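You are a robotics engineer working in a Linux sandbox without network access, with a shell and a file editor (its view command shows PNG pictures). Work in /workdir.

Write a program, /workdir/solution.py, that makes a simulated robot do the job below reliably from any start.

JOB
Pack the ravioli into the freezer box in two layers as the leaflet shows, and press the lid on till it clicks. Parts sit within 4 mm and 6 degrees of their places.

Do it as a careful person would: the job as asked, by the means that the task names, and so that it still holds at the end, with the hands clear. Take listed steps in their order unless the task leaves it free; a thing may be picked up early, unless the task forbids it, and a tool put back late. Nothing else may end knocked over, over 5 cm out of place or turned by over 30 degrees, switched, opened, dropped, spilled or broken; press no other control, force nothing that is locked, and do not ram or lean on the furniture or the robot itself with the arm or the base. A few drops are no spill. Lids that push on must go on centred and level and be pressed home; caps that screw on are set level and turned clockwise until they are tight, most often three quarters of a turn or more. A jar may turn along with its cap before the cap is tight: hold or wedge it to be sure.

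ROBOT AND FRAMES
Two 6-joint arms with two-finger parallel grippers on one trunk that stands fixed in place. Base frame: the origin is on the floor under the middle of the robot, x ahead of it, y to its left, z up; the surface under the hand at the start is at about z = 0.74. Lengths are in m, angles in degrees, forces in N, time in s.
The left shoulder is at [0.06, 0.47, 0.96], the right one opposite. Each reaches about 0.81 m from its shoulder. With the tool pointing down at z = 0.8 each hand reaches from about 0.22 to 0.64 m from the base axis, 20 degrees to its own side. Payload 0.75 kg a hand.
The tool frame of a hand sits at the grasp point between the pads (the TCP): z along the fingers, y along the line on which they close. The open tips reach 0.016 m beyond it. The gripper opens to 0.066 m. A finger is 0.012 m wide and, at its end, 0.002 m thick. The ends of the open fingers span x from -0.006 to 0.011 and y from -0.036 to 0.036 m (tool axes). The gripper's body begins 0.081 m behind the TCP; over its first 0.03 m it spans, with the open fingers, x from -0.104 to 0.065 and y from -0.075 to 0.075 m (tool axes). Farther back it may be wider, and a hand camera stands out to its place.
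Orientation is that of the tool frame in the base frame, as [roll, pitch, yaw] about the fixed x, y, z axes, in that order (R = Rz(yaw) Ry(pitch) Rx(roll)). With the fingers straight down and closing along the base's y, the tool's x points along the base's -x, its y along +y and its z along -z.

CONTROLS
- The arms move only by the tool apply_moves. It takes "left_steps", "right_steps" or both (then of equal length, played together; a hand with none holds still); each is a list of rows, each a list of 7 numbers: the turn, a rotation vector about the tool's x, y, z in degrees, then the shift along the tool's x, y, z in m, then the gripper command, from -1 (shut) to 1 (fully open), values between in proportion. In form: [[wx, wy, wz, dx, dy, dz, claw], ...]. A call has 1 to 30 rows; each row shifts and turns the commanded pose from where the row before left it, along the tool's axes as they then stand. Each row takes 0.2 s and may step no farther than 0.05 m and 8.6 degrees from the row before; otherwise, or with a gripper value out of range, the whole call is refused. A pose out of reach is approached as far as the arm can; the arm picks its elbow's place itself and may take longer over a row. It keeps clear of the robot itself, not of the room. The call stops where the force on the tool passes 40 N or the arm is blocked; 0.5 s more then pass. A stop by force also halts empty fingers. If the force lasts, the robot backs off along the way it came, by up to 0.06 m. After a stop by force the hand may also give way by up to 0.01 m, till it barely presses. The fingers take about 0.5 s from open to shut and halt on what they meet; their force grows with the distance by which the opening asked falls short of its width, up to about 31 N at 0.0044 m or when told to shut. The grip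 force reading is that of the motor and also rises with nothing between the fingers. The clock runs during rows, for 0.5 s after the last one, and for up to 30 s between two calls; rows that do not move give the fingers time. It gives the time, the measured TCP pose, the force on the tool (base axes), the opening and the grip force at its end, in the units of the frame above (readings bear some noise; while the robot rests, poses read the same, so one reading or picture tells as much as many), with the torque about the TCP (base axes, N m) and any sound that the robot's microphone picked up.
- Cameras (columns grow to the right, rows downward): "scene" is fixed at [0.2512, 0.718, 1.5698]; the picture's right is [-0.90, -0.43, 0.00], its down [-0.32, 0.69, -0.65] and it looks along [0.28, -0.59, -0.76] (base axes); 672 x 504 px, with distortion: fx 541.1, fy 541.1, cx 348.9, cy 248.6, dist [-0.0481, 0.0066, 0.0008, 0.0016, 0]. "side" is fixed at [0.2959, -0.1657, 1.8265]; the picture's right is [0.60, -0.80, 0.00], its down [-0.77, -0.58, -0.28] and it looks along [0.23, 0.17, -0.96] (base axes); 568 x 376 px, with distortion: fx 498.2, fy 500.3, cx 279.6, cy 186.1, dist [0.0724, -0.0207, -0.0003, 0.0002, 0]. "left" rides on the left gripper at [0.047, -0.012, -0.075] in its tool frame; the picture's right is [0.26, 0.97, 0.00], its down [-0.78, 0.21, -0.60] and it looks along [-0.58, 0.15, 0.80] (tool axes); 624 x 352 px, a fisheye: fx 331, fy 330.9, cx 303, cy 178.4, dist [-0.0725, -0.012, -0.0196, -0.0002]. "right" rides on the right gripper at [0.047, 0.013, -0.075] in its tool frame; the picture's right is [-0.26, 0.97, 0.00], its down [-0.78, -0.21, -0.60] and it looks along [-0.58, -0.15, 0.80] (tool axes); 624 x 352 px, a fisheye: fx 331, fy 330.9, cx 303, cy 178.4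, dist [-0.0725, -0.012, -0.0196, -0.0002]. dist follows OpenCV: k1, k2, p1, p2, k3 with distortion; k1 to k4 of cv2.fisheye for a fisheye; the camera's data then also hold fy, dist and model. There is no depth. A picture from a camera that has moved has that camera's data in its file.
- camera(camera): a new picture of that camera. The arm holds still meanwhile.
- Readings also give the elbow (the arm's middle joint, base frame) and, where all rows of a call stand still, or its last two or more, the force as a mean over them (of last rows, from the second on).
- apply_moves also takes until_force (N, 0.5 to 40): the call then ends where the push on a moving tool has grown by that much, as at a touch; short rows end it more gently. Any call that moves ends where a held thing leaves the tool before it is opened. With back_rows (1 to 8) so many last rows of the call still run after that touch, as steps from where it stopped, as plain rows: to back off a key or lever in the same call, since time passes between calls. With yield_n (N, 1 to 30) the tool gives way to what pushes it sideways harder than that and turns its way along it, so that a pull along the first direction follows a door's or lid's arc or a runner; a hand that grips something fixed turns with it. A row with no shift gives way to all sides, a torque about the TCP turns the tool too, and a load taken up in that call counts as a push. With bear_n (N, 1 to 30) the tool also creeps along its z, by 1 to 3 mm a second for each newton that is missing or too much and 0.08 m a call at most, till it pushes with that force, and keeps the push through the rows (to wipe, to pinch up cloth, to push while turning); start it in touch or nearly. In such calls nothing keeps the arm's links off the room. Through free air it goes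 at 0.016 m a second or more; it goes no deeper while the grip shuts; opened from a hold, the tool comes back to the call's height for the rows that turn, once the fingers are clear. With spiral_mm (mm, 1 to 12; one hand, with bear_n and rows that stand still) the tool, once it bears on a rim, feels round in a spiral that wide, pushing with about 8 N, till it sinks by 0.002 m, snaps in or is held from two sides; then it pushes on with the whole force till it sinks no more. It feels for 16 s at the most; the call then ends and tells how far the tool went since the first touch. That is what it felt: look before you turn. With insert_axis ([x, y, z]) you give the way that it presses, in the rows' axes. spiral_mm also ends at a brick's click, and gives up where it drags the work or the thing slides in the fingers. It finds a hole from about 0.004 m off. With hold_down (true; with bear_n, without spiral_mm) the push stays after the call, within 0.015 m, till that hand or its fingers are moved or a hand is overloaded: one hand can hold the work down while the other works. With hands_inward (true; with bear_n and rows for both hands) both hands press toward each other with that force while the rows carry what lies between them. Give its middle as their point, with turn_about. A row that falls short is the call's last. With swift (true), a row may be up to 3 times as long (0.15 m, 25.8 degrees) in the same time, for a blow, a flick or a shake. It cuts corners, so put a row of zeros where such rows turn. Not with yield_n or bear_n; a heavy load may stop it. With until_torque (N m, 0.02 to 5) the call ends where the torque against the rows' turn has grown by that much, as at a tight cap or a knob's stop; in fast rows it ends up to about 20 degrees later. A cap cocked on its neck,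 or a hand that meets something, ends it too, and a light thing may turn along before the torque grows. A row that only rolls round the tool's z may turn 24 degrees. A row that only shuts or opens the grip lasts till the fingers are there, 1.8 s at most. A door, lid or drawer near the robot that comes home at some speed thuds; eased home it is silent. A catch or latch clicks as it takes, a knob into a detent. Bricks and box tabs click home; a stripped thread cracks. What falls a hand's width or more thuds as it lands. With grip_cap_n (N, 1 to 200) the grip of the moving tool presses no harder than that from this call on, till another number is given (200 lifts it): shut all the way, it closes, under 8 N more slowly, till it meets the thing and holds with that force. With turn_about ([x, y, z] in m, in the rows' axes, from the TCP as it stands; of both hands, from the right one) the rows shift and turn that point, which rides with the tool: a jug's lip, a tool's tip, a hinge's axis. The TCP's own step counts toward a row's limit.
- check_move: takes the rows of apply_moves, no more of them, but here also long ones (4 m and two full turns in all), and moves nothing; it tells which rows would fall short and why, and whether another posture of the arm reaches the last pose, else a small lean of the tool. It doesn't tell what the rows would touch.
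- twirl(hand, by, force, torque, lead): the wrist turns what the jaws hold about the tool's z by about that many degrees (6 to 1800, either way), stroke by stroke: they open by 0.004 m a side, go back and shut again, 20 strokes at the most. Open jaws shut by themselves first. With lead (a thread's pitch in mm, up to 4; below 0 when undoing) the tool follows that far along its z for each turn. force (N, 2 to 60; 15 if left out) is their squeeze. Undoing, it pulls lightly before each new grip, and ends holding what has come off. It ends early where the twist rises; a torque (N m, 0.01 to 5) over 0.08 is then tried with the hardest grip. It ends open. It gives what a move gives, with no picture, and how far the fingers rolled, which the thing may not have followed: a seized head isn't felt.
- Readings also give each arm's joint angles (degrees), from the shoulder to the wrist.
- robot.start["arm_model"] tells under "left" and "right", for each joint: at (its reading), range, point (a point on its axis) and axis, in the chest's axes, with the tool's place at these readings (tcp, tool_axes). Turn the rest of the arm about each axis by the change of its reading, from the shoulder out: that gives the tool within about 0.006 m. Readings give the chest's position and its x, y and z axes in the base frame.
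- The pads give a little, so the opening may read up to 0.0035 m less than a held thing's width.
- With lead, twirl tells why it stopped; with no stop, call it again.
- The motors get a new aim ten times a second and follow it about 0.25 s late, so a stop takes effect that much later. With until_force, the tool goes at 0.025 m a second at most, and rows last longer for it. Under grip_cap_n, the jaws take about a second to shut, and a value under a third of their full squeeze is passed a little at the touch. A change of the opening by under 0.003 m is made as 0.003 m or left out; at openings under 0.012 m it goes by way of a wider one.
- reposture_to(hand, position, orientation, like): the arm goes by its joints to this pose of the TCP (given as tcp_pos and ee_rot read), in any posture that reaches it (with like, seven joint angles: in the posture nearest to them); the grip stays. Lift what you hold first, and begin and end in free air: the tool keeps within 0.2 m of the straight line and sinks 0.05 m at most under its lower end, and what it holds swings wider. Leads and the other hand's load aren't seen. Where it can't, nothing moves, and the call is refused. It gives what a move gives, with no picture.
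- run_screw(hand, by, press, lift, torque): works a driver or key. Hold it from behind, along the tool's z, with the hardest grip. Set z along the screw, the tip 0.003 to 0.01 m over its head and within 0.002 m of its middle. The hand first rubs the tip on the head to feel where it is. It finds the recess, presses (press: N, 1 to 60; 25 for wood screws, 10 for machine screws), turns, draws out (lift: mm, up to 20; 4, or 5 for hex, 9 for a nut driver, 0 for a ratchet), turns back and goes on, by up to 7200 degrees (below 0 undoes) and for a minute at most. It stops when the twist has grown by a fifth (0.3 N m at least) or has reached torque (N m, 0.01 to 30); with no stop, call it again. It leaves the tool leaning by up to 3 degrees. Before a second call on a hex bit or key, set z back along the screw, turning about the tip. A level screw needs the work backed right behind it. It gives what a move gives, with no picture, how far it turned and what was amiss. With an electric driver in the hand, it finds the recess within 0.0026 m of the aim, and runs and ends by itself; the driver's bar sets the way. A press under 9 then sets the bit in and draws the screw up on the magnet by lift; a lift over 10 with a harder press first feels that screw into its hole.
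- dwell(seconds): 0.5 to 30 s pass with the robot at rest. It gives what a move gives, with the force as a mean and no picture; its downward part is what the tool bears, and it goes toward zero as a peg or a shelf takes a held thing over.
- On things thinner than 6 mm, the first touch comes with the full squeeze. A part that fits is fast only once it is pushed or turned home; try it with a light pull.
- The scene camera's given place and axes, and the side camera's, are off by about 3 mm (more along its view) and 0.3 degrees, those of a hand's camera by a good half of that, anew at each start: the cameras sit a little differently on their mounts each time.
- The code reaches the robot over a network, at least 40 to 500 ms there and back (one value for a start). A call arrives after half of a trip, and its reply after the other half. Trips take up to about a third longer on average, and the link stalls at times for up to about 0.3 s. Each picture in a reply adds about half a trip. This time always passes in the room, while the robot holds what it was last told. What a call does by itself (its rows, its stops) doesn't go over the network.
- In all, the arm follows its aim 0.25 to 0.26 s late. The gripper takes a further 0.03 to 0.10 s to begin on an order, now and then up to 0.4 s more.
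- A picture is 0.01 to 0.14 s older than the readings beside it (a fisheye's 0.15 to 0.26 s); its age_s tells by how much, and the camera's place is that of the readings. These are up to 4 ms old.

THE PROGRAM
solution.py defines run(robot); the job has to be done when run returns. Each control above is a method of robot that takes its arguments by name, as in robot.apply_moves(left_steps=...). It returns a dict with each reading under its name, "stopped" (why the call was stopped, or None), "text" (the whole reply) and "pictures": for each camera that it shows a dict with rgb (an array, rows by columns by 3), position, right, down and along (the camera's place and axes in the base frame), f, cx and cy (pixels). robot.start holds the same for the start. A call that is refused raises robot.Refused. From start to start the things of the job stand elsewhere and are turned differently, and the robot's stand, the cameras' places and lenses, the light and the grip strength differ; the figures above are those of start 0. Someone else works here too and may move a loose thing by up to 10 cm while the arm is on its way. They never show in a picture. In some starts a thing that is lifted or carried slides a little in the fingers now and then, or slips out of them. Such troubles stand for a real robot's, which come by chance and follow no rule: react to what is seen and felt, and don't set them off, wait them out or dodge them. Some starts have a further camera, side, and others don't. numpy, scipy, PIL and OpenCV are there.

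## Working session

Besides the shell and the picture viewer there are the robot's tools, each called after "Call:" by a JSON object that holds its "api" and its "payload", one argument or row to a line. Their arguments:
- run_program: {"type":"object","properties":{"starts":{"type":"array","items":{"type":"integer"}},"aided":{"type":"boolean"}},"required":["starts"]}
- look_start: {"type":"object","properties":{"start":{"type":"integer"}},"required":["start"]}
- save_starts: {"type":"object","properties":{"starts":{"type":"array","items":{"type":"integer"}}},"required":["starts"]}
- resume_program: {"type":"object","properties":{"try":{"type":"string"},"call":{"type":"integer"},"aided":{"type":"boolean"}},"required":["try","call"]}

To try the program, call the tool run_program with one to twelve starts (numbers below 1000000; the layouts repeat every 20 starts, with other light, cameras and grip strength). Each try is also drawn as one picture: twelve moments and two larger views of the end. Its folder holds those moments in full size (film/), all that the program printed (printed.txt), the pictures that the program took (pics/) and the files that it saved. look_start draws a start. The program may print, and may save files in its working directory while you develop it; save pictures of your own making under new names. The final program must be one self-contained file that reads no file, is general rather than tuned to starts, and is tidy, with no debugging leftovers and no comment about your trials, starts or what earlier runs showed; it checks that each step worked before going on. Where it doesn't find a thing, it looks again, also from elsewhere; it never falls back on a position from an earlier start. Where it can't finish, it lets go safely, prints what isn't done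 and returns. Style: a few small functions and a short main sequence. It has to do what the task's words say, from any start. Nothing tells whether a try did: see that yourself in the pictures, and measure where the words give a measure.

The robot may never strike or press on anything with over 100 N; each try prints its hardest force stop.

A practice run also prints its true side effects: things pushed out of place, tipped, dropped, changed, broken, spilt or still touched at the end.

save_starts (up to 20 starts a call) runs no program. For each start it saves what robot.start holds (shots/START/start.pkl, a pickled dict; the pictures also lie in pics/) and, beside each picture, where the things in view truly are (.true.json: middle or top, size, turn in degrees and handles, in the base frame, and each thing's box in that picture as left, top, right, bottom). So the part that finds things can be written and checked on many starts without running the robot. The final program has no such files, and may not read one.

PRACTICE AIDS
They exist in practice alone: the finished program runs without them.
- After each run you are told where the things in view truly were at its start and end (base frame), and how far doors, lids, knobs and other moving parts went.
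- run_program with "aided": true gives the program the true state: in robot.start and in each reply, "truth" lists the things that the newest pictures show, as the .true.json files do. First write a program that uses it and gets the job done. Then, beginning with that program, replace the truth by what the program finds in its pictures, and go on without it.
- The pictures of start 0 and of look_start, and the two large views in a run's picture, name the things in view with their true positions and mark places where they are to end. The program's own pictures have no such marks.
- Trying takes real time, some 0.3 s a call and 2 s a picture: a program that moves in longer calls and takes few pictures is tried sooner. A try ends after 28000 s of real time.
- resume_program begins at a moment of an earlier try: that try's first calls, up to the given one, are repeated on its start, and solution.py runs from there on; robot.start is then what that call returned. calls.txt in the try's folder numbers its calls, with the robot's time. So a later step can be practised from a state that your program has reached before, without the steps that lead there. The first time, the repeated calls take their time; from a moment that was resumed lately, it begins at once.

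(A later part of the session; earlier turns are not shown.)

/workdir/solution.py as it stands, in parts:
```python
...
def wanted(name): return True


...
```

```bash
cd /workdir && cat src/e_job.py src/f_main.py e.py dev.py
```

```text
# ---------------------------------------------------------------- the steps of the job

FLOOR, SHELF_REST, SHELF_FLOOR, LID_REST, RIM = 0.004, 0.026, 0.029, 0.047, 0.054  # heights in the box
LEAN = -17  # leaning back like this, the fingers fit into a cell
LEANS = range(0, 46, 5)  # leaning forward, they reach farther


def park_lid(arm, lid):
    """Lay the lid on the table beside the board, which frees the wood in front of the right arm."""
    rests = [arm.board @ frame((-0.03, -0.545, TABLE_Z - BOARD_Z), yaw) for yaw in (0, 180)]
    if not arm.load:
        find(arm, lid)
        pick(arm, lid, rib_grasps(0.014), rests)
    set_down(arm, easiest(arm, [(0, [rest @ inv(arm.held)], rest) for rest in rests]))


def bring_box(arm, box):
    """Carry the box by a wall to where the right hand reaches all of its cells."""
    goals = [arm.board @ frame((0.072, -0.295, 0), yaw) for yaw in (90, 270)]
    grasps = [(0.3 * cost + abs(grasp[0, 3]) / 0.06, frame(yaw=wall) @ frame((0, half, 0)) @ grasp)
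              for wall, half, most in ((0, 0.065, 0.06), (180, 0.065, 0.06), (90, 0.095, 0.035), (270, 0.095, 0.035))
              for cost, grasp in rib_grasps(0.034, np.linspace(-most, most, 5), range(-15, 26, 5))]
    if not arm.load:
        find(arm, box)
        pick(arm, box, grasps, goals)
    goal = easiest(arm, [(abs(wrap(yaw_of(goal) - yaw_of(box.pose))) / 180, [goal @ inv(arm.held)], goal) for goal in goals])
    set_down(arm, goal, 0.04)
    find(arm, box)
    if norm((goal - box.pose)[:2, 3]) > 0.025:
        raise Trouble("the box did not arrive")


def take(arm, part, grasps):
    """Have a part in hand so that the hand also reaches its place. Gives that place, either way round."""
    box, places = part.box, [part.place @ frame(yaw=yaw) for yaw in (0, 180)]
    if not arm.load:
        pick(arm, part, grasps, [box.pose @ place for place in places])
        lift(arm)
    if arm.blinkered:
        find(arm, box, again=False)
    hands = [box.pose @ place @ inv(arm.held) for place in places]
    return easiest(arm, [(abs(arm.twist(hand) - arm.twist(arm.pose)) / 360, [hand], place) for hand, place in zip(hands, places)])


def lower(arm, *goals, margin=0.004, speed=0.02, **options):
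    """Go slowly down through the poses, and feel that nothing holds the part up."""
    arm.move(*goals, speed=speed, **options)
    if (arm.pose - goals[-1])[2, 3] > margin:
        raise Trouble(f"the {arm.load.shape.name} does not go down")


def release(arm, part, room, rise):
    """Leave a part in its place, and see that it sits right. A miss is allowed for next time."""
    let_go(arm, room, rise)
    part.seen = True
    look_at(arm, part.box, part)
    if part.shape.thin:  # its height only shows from the side
        overlook(arm, part)
        look_at(arm, part.box, part)
    if not part.is_home():
        part.drift = np.clip(part.drift + 0.6 * part.misfit[:3, 3] * (1, 1, 0), -0.002, 0.002)
        part.tolerance = min(part.tolerance + 0.0003, TOLERANCE)
        raise Trouble(f"the {part.shape.name} is off its place")


def draw_closer(arm, divider):
    """Take a short divider by its near end and slide it along its stand."""
    pick(arm, divider, rib_grasps(0.013, (-0.05,), range(20, 41, 5)))
    end = np.sign(apply(inv(divider.pose), arm.pose[:3, 3])[0])
    arm.move(frame(0.044 * end * divider.pose[:3, 0]) @ arm.pose, speed=0.02)
    let_go(arm)
    look_at(arm, divider)


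def fit_divider(arm, divider):
    """Lower a divider slantwise into the box, turn it in line with its guides, and slide it down them."""
    box, grasps = divider.box, rib_grasps(0.012)
    if divider.shape is SHORT:  # the fingers must fit between the long divider and the wall
        grasps = [grasp for lean in range(0, 31, 5) for grasp in rib_grasps(0.012, [lean / 5000 - 0.02], [lean])]
    if not arm.load:
        find(arm, divider)
        if divider.is_home():
            return
        if not reaches(arm, divider, grasps):
            draw_closer(arm, divider)
    slot, slants = take(arm, divider, grasps), [frame(yaw=side * (18 if divider.shape is LONG else 24)) for side in (1, -1)]

    def aim(height, change=np.eye(4)):
        return raised(slot @ change, height) @ inv(arm.held)

    slant = easiest(arm, [(0, [box.pose @ aim(0.06, slant)], slant) for slant in slants])
    approach(arm, box, frame(-0.06 * np.cross(aim(0)[:3, 1], UP)) @ aim(0.07))
    approach(arm, box, aim(0.06, slant))
    arm.ease(box.pose @ aim(0.055, slant), 0.002)
    arm.move(box.pose @ aim(0.034, slant), box.pose @ aim(0.032), speed=0.04)
    look_at(arm, box)
    arm.ease(box.pose @ aim(0.026))
    lower(arm, box.pose @ aim(0), margin=0.009, until_force=12)  # it may have slid down in the fingers, unseen
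    release(arm, divider, 0.012, 0.07)


def dome_grasps(raviolo, leans, cost=lambda hand: 0):
    """Costs and poses of the hand on a raviolo's dome, with the tips' lower corners clear of its flange."""
    hands = [hand_at(raviolo.pose[:3, 3] + UP * max(0.0075, 0.0038 + lean / 8000), heading, lean)
             for heading, lean in product(range(0, 360, 10), leans)]
    return [(cost(hand), inv(raviolo.base) @ hand) for hand in hands]


def resting(arm, place, heading, lean):
    """The pose of the hand that has the lowest edge of the held raviolo at the height of a place."""
    hand = hand_at((0, 0, 0), heading, lean)
    return frame(place - (hand @ arm.held)[:3, 3] + UP * 0.023 * norm((hand @ arm.held)[:2, 2])) @ hand


def stock(arm):
    """The middle of the left half of the board, where the ravioli lie."""
    return arm.board @ frame((0.03, 0.31, 0))


def stand_by(arm):
    survey(arm, stock(arm), 0, 0.23)


def ferry(arm, raviolo, relay):
    """Bring a raviolo from the left half of the board to the place that both hands reach."""
    outward = bearing(relay - arm.shoulder)

    def awkward(hand):  # at the board's edge, both fingers should be equally far from it
        depths = np.clip([inset(arm, hand @ frame((0, side, 0))) for side in (-0.035, 0.035)], -0.02, 0.02)
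        lean = np.degrees(np.arcsin(-hand[2, 0]))
        return (abs(depths[0] - depths[1]) / 0.01 + abs(lean / 17 - 1) + abs(arm.twist(hand)) / 90
                + 2 * arm.strain(hand_at(relay, outward, lean)))

    if not arm.load:
        find(arm, raviolo)
        grasps = dome_grasps(raviolo, LEANS, lambda hand: abs(hand[2, 0] + 0.45) + abs(arm.twist(hand)) / 20)
        approach(arm, raviolo, raised(choose_grasp(arm, raviolo, grasps), 0.07) @ frame((0.02, 0, 0)))
        pick(arm, raviolo, dome_grasps(raviolo, LEANS, awkward))
        lift(arm)
    hands = [resting(arm, relay + UP * 0.002, outward + swing, lean) for swing, lean in product((-15, 0, 15), range(0, 46, 3))]
    goal = easiest(arm, [(6 * norm((hand @ arm.held)[:2, 2]), [hand], hand) for hand in hands])
    arm.travel(raised(goal, 0.02))
    arm.move(goal, speed=0.04)
    let_go(arm, 0.02, 0.04)
    stand_by(arm)


def cell_heading(arm, box, cell):
    """The heading, in the box's frame, at which a hand that leans back is clear of a cell's walls."""
    corner = abs(cell[0]) > 0.031
    inward, swings = bearing(-np.sign(cell) * (corner, 1, 0)), range(-9, 10, 3) if corner else range(-30, 31, 5)
    return easiest(arm, [(abs(swing) / 18, [box.pose @ hand_at(cell, inward + swing, LEAN)], inward + swing) for swing in swings])


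def cell_grasp(arm, raviolo):
    """A grasp on a raviolo that lies in a cell: high, and drawn towards the cell's middle, to clear its walls."""
    box = raviolo.box
    x, y, z = place = apply(inv(box.pose), raviolo.pose[:3, 3])
    cell = np.array((0.062 * round(x / 0.062), 0.032 * np.sign(y), z))
    tips = place + np.clip(0.7 * (cell - place), -0.003, 0.003) + UP * max(0.0075, raviolo.place[2, 3] + 0.011 - z)
    return inv(raviolo.base) @ box.pose @ hand_at(tips, cell_heading(arm, box, cell), LEAN)


def lay_raviolo(arm, raviolo):
    """Put a raviolo into its cell. It is let go just above the floor, so that the fingers don't drag its flange."""
    box, cell = raviolo.box, raviolo.place[:3, 3] - raviolo.drift
    heading = cell_heading(arm, box, cell)

    def aim(height):
        return resting(arm, cell + UP * height, heading, LEAN)

    if not arm.load:
        grasps = dome_grasps(raviolo, [LEAN], lambda hand: abs(wrap(heading_of(hand) - heading - yaw_of(box.pose))) / 360)
        pick(arm, raviolo, [(0, cell_grasp(arm, raviolo))] if raviolo.inside(raviolo.pose) else grasps)
        lift(arm)
    approach(arm, box, aim(0.062 - cell[2]))
    arm.move(box.pose @ aim(0.024), speed=0.04)
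    arm.ease(box.pose @ aim(0.0037))
    note("at", show(frame(-cell) @ inv(box.pose) @ arm.pose @ arm.held))
    release(arm, raviolo, 0.007, 0.065)


def pack_raviolo(left, right, raviolo):
    """Fetch a raviolo with the left hand, unless the right one has it within reach, and lay it."""
    spots = apply(left.board, [(-0.04, y, 0) for y in np.linspace(-0.1, 0.06, 17)])  # behind the dividers' stands
    relay = min(spots, key=lambda spot: max(norm(spot - left.shoulder), norm(spot - right.shoulder) + 0.045))

    def beyond():
        return not reaches(right, raviolo, dome_grasps(raviolo, [LEAN]))

    if not (left.load or right.load or beyond()):
        find(right, raviolo)
        if raviolo.is_home():
            return
    if left.load or not right.load and beyond():
        survey(right, raviolo.box.pose)
        ferry(left, raviolo, relay)
        raviolo.put(raviolo.pose, right)
    lay_raviolo(right, raviolo)


def nestle(arm, place, side, depth):
    """Dip a corner of the held part past the box's rim, inside (side 1) or outside (-1), draw it against the walls
    and level it. Gives the part's place as the walls have shown it, with the hand's pull on them eased."""
    corner = np.sign(apply(inv(place), arm.shoulder)) * (1, 1, 0)
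    pivot, rim = corner * arm.load.shape.size / 2, RIM - arm.load.place[2, 3]

    def aim(height, pull, tilt):
        tilted = frame(pivot + side * pull * corner, R=turn(tilt * np.cross(UP, corner) * np.radians((7, 5, 0))))
        return raised(place @ tilted @ frame(-pivot), rim + height) @ inv(arm.held)

    arm.travel(aim(0.02, -0.004, 1))
    look(arm)
    arm.ease(aim(0.005, -0.004, 1), 0.002, 3)
    lower(arm, aim(-depth, -0.004, 1), until_force=12)
    lower(arm, aim(-depth, 0.002, 1), aim(-depth, 0.0055, 0), speed=0.008)
    return frame((*(arm.pose @ arm.held)[:2, 3], place[2, 3]), R=place[:3, :3]) @ frame(-0.0015 * side * corner)


def fit_shelf(arm, shelf):
    """Lower the shelf onto the dividers. White on white, it is checked by how deep it goes."""
    if shelf.packed:
        return
    if not arm.load:
        find(arm, shelf)
    place = take(arm, shelf, rib_grasps(0.011))
    goal = nestle(arm, shelf.box.pose @ place, 1, 0.009) @ inv(arm.held)
    lower(arm, raised(goal, 0.008), until_force=12)
    arm.ease(raised(goal, 0.005), tries=2)
    lower(arm, goal, until_force=12)
    shelf.packed = True
    let_go(arm, 0.012, 0.09)
    look_at(arm, shelf.box)


def close_lid(arm, lid):
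    """Set the lid on the box and press it till it clicks."""
    if "snap" in arm.heard:
        return
    if not arm.load:
        find(arm, lid)
    place = take(arm, lid, rib_grasps(0.014, leans=(-5, 0, 5)))
    goal = nestle(arm, lid.box.pose @ place, -1, 0.0055) @ inv(arm.held)
    arm.move(raised(goal, -0.002), speed=0.02, until_force=6)
    for force in (17, 21, 26):
        if "snap" not in arm.heard:
            press(arm, force)
    press(arm, 2)
    if "snap" not in arm.heard:
        raise Trouble("the lid did not click")
    let_go(arm, 0.02, 0.1)


def press(arm, force):
    """Bear down, along the line on which the soft shoulder and elbow give way, so that the hand doesn't skid."""
    soft = arm.forward(arm.joints)[1][:3, 1:3]
    axis = -soft @ soft[2] @ arm.pose[:3, :3]
    arm.send(np.zeros((15, 6)), bear_n=force, insert_axis=[float(v) for v in axis / norm(axis)])


# ---------------------------------------------------------------- the job

ATTEMPTS = 8  # at each step


def plan(left, right):
    """The box, and the steps in their order, each as (what it is, function, arguments)."""
    def on_board(x, y):
        return right.board @ frame((x, y, 0), 90)

    def layer(height, length, width, middle, corners):
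        ravioli = [Part(RAVIOLI[corners if x else middle], stock(left), box, frame((x, y, height)), 0.3)
                   for x, y in product((0, length, -length), (-width, width))]
        return [(raviolo.shape.name, pack_raviolo, left, right, raviolo) for raviolo in ravioli]

    box = Thing(right, BOX, on_board(0.04, 0))
    lid = Part(LID, on_board(0.06, -0.26), box, frame(UP * LID_REST))
    shelf = Part(SHELF, on_board(-0.07, -0.26), box, frame(UP * SHELF_REST))
    dividers = [Part(LONG, on_board(-0.125, 0), box, frame(UP * FLOOR), 0.025),
                *(Part(SHORT, on_board(-0.08, side * 0.078), box, frame((side * 0.031, 0, FLOOR), 90), 0.025) for side in (-1, 1))]
    return box, [("room for the hands", stand_by, left), ("room for the box", park_lid, right, lid), ("box", bring_box, right, box),
                 *((divider.shape.name, fit_divider, right, divider) for divider in dividers),
                 *layer(FLOOR, 0.062, 0.032, "orange", "orange"),
                 ("shelf", fit_shelf, right, shelf),
                 *layer(SHELF_FLOOR, 0.0613, 0.0312, "pink", "green"),
                 ("lid", close_lid, right, lid)]


def rise(arm):
    """Get a hand up and clear, and open it if it is empty."""
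    height = max(CLEAR_Z - arm.pose[2, 3], 0.002)
    if arm.load:
        arm.move(raised(arm.pose, height), speed=0.05)
    elif arm.claw < 1 or height > 0.02:
        let_go(arm, 0.005, height)


def regroup(left, right, box):
    """After a trouble: get the hands out of each other's way, and see where the box is."""
    rise(left)
    rise(right)
    if not left.load:
        stand_by(left)
    if right.load is not box:
        with suppress(Trouble):  # a fallen part may hide it
            find(right, box)


def attempt(arms, box, step, *arguments):
    """Do a step, starting it again after each trouble. Tells whether it got done."""
    for again in range(ATTEMPTS):
        try:
            if again:
                regroup(*arms, box)
            step(*arguments)
            return True
        except Trouble as trouble:
            print(trouble)
    return False


def give_up(arm):
    """Put back what a hand holds, and get the hand clear."""
    with suppress(Trouble):
        if arm.load:
            set_down(arm, arm.load.pose)
    with suppress(Trouble):
        let_go(arm, 0.005)


def run(robot):
    board = find_board(robot)
    if board is None:
        print("Nothing is done: the board with the things was not found.")
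        return
    arms = Arm(robot, "left", board), Arm(robot, "right", board)
    box, steps = plan(*arms)
    for index, (name, *step) in enumerate(steps):
        if wanted(name) and not attempt(arms, box, *step):
            for arm in arms:
                give_up(arm)
            print("Not done:", ", ".join(name for name, *_ in steps[index:]))
            return
        mark(name)
        inbox()
    print("The box is packed and its lid has clicked.")


def wanted(name): return True


# ======================= dev wrapper
import pickle as _pk, time as _time, traceback as _tb, builtins as _bi
np.set_printoptions(suppress=True,linewidth=200)
class _Dev:
    n=0; truth=None; log=[]; k=0; pic_call=0; clock=0; out=[]; arm=None
def show(T): return "None" if T is None else f"{(T[:3,3]*1000).round(1)} t{np.degrees(np.cross(UP,T[:3,2]))[:2].round(1)} y{yaw_of(T):.1f}"
def showh(T): return f"{(T[:3,3]*1000).round(1)} hd {heading_of(T):.1f} lean {np.degrees(np.arcsin(-T[2,0])):.1f} roll {np.degrees(np.arcsin(T[2,1])):.1f}"
def note(*a): _Dev.out.append(' '.join(str(x) for x in a))
def say(*a): note(*a); _bi.print(f'[{_Dev.n}]',*a)
print=say
def mark(s): note(f'== {s} call {_Dev.n} clock {_Dev.clock}')
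_fit=fit
def fit(view,shape,guess,prior):
    F=_fit(view,shape,guess,prior); T,sc=F[:2]
    _Dev.log.append(dict(call=_Dev.pic_call,cam={k:v for k,v in view.picture.items() if k!='rgb'},pose=view.pose.copy(),shape=shape.name,guess=guess,prior=prior,T=T,sc=sc,truth=_Dev.truth,hidden=getattr(view,'hidden',[])[:],hv=getattr(view,'hv',None)))
    if view.pose[2,3]<0.3: note(f"   hand#{_Dev.pic_call} {shape.name} sc {sc:.2f} d{((T-guess)[:3,3]*1000).round(1)} r{np.degrees(rotvec(T[:3,:3]@guess[:3,:3].T)).round(1)}")
    return F
_hide=View.hide
def _hd(s,shape,pose): s.hidden=getattr(s,'hidden',[])+[(shape.name,pose)]; return _hide(s,shape,pose)
View.hide=_hd
_hv=hand_view
def hand_view(p,m,w):
    v=_hv(p,m,w); v.hv=(m,w); return v
_spot=Thing.spot
def _sp(s,view,*a,**k):
    n=len(_Dev.log); ok=_spot(s,view,*a,**k); E=_Dev.log[n:]; tr=''; T=s.pose
    C=[t for t in _Dev.truth or [] if s.shape.name in t['name']]
    if C:
        t=min(C,key=lambda t:norm(np.array(t['centre'][:2])-T[:2,3])); tr=f"TRUE {(np.array(t['centre'])*1000).round().astype(int)} y{t['yaw']:.0f} t{t['tilt']}"
    b=min(E,key=lambda e:norm(e['T'][:2,3]-T[:2,3])); 
    for e in E: e['chosen']=e is b
    note(f"   spot#{_Dev.pic_call} {s.shape.name} {'' if ok else 'NOT SEEN'} {show(T)} {[round(float(e['sc']),2) for e in E]} inn{((b['T']-E[0]['guess'])[:3,3]*1000).round(1)} v{s.vagueness*1000:.1f} {tr}"+(f" E{np.degrees(s.arm.errors[:6]).round(1)}" if s.shape.broad else ''))
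    return ok
Thing.spot=_sp
class _Proxy:
    def __init__(s,r): s._r=r; s.start=r.start; s.Refused=r.Refused; _Dev.truth=r.start.get('truth')
    def __getattr__(s,name):
        f=getattr(s._r,name)
        def call(*a,**k):
            r=f(*a,**k); _Dev.n+=1; _Dev.clock=r.get('clock',_Dev.clock)
            if name=='camera': _Dev.pic_call=_Dev.n; _Dev.truth=r.get('truth'); cv2.imwrite(f'p{_Dev.n:04d}.png',list(r['pictures'].values())[0]['rgb'][:,:,::-1])
            if r.get('stopped'): (note if 'as much as was asked' in r['stopped'] else say)(f"   !! call {_Dev.n} stopped: {r['stopped'][:130]}")
            for key in r:
                if 'sound' in key or 'heard' in key: say(f"   !! call {_Dev.n} {key}: {r[key]}")
            if any(w in r.get('text','').lower() for w in('sound','microphone','heard','click','thud')): note(f"   !! call {_Dev.n} text:",[l for l in r['text'].split('\n') if any(w in l.lower() for w in('sound','microphone','heard','click','thud'))])
            return r
        return call
_grip=Arm.grip
def _gr(s,w,**k):
    r=_grip(s,w,**k); note(f"   grip#{_Dev.n} {s.side} {w:.4f} {k} -> w {s.width} F {s.reply[s.side+'_gripper_force']} at {showh(s.pose)}"); return r
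Arm.grip=_gr
_move=Arm.move
def _mv(s,*g,**k):
    r=_move(s,*g,**k); note(f"      mv#{_Dev.n} {s.side[0]} to {showh(g[-1])} off {((s.pose-g[-1])[:3,3]*1000).round(1)} r{np.degrees(rotvec(s.pose[:3,:3]@g[-1][:3,:3].T)).round(1)} F{s.reply[s.side+'_force']} st {s.strain(g[-1]):.2f}"); return r
Arm.move=_mv
def tell(*names):
    for t in _Dev.truth or []:
        if any(n in t['name'] for n in names): note('   TRUE',t['name'],t['centre'],t['yaw'],'tilt',t['tilt'])
_run=run
def run(robot):
    try:
        P=_Proxy(robot); _run(P)
        if _Dev.truth: P.camera(camera='right'); note('== FINAL'); inbox()
    except Trouble as t: say('GAVE UP',t)
    except Exception: say(_tb.format_exc()[-500:])
    finally: _pk.dump(_Dev.log,open('log.pkl','wb')); say('END clock',_Dev.clock); open('dev.txt','w').write('\n'.join(_Dev.out)+'\n')
def inbox():
    T=_Dev.truth or []; B=[t for t in T if t['name']=='freezer box']
    if not B: return
    b=frame(np.array(B[0]['centre'])-UP*0.027,B[0]['yaw'])
    for t in T:
        p=apply(inv(b),t['centre'])
        if (abs(p[:2])<(0.1,0.07)).all() and t is not B[0]: note('   INBOX',t['name'],(p*1000).round(1),'tilt',t['tilt'])
    _Dev.log.append(dict(call=_Dev.pic_call,shape='final',truth=T,sc=0))
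```

```bash
cd /workdir && cat > final.sh <<'EOF'
#!/bin/sh
# builds the final solution.py from src/, without the development hooks
cd /workdir
{ cat head.txt; cat src/a_geo.py src/b_vis.py src/c_arm.py src/d_skill.py src/e_job.py src/f_main.py; } \
 | grep -v -E '^\s*(note\(|mark\(name\)|inbox\(\))' | sed 's/if wanted(name) and not attempt/if not attempt/' \
 | python3 -c "import sys; sys.stdout.write(sys.stdin.read().rstrip()+'\n')" > solution.py
python3 -m py_compile solution.py && grep -n -E 'note\(|wanted|mark\(|inbox|_Dev|show\(' solution.py; wc solution.py
EOF
cat > head.txt <<'EOF'
"""Pack the ravioli into the freezer box in two layers, and press the lid on.

The right hand brings the box near and fits every part; the left hand passes it the ravioli. Things are found
by fitting their outlines to the hands' pictures, and each step is checked and, if need be, done again.
Lengths are in m, and poses are 4 x 4 matrices in the base frame, unless said otherwise.
"""
EOF
chmod +x final.sh && ./final.sh && tail -25 solution.py && awk '{ if (length($0) > 130) print FILENAME": "FNR": "length($0) }' solution.py; ls runs/027* | head -30
```

```text
 1117  6728 52969 solution.py


def give_up(arm):
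    """Put back what a hand holds, and get the hand clear."""
    with suppress(Trouble):
        if arm.load:
            set_down(arm, arm.load.pose)
    with suppress(Trouble):
        let_go(arm, 0.005)


def run(robot):
    board = find_board(robot)
    if board is None:
        print("Nothing is done: the board with the things was not found.")
        return
    arms = Arm(robot, "left", board), Arm(robot, "right", board)
    box, steps = plan(*arms)
    for index, (name, *step) in enumerate(steps):
        if not attempt(arms, box, *step):
            for arm in arms:
                give_up(arm)
            print("Not done:", ", ".join(name for name, *_ in steps[index:]))
            return
    print("The box is packed and its lid has clicked.")
solution.py: 350: 131
solution.py: 727: 140
solution.py: 1053: 131
solution.py: 1054: 132
runs/027_start145:
calls.txt
dev.txt
film
film.png
log.pkl
p0003.png
p0005.png
p0007.png
p0017.png
p0019.png
p0021.png
p0023.png
p0032.png
p0034.png
p0036.png
p0038.png
p0042.png
p0044.png
p0046.png
p0050.png
p0056.png
p0058.png
p0060.png
p0062.png
p0064.png
p0068.png
p0070.png
p0072.png
p0075.png
```

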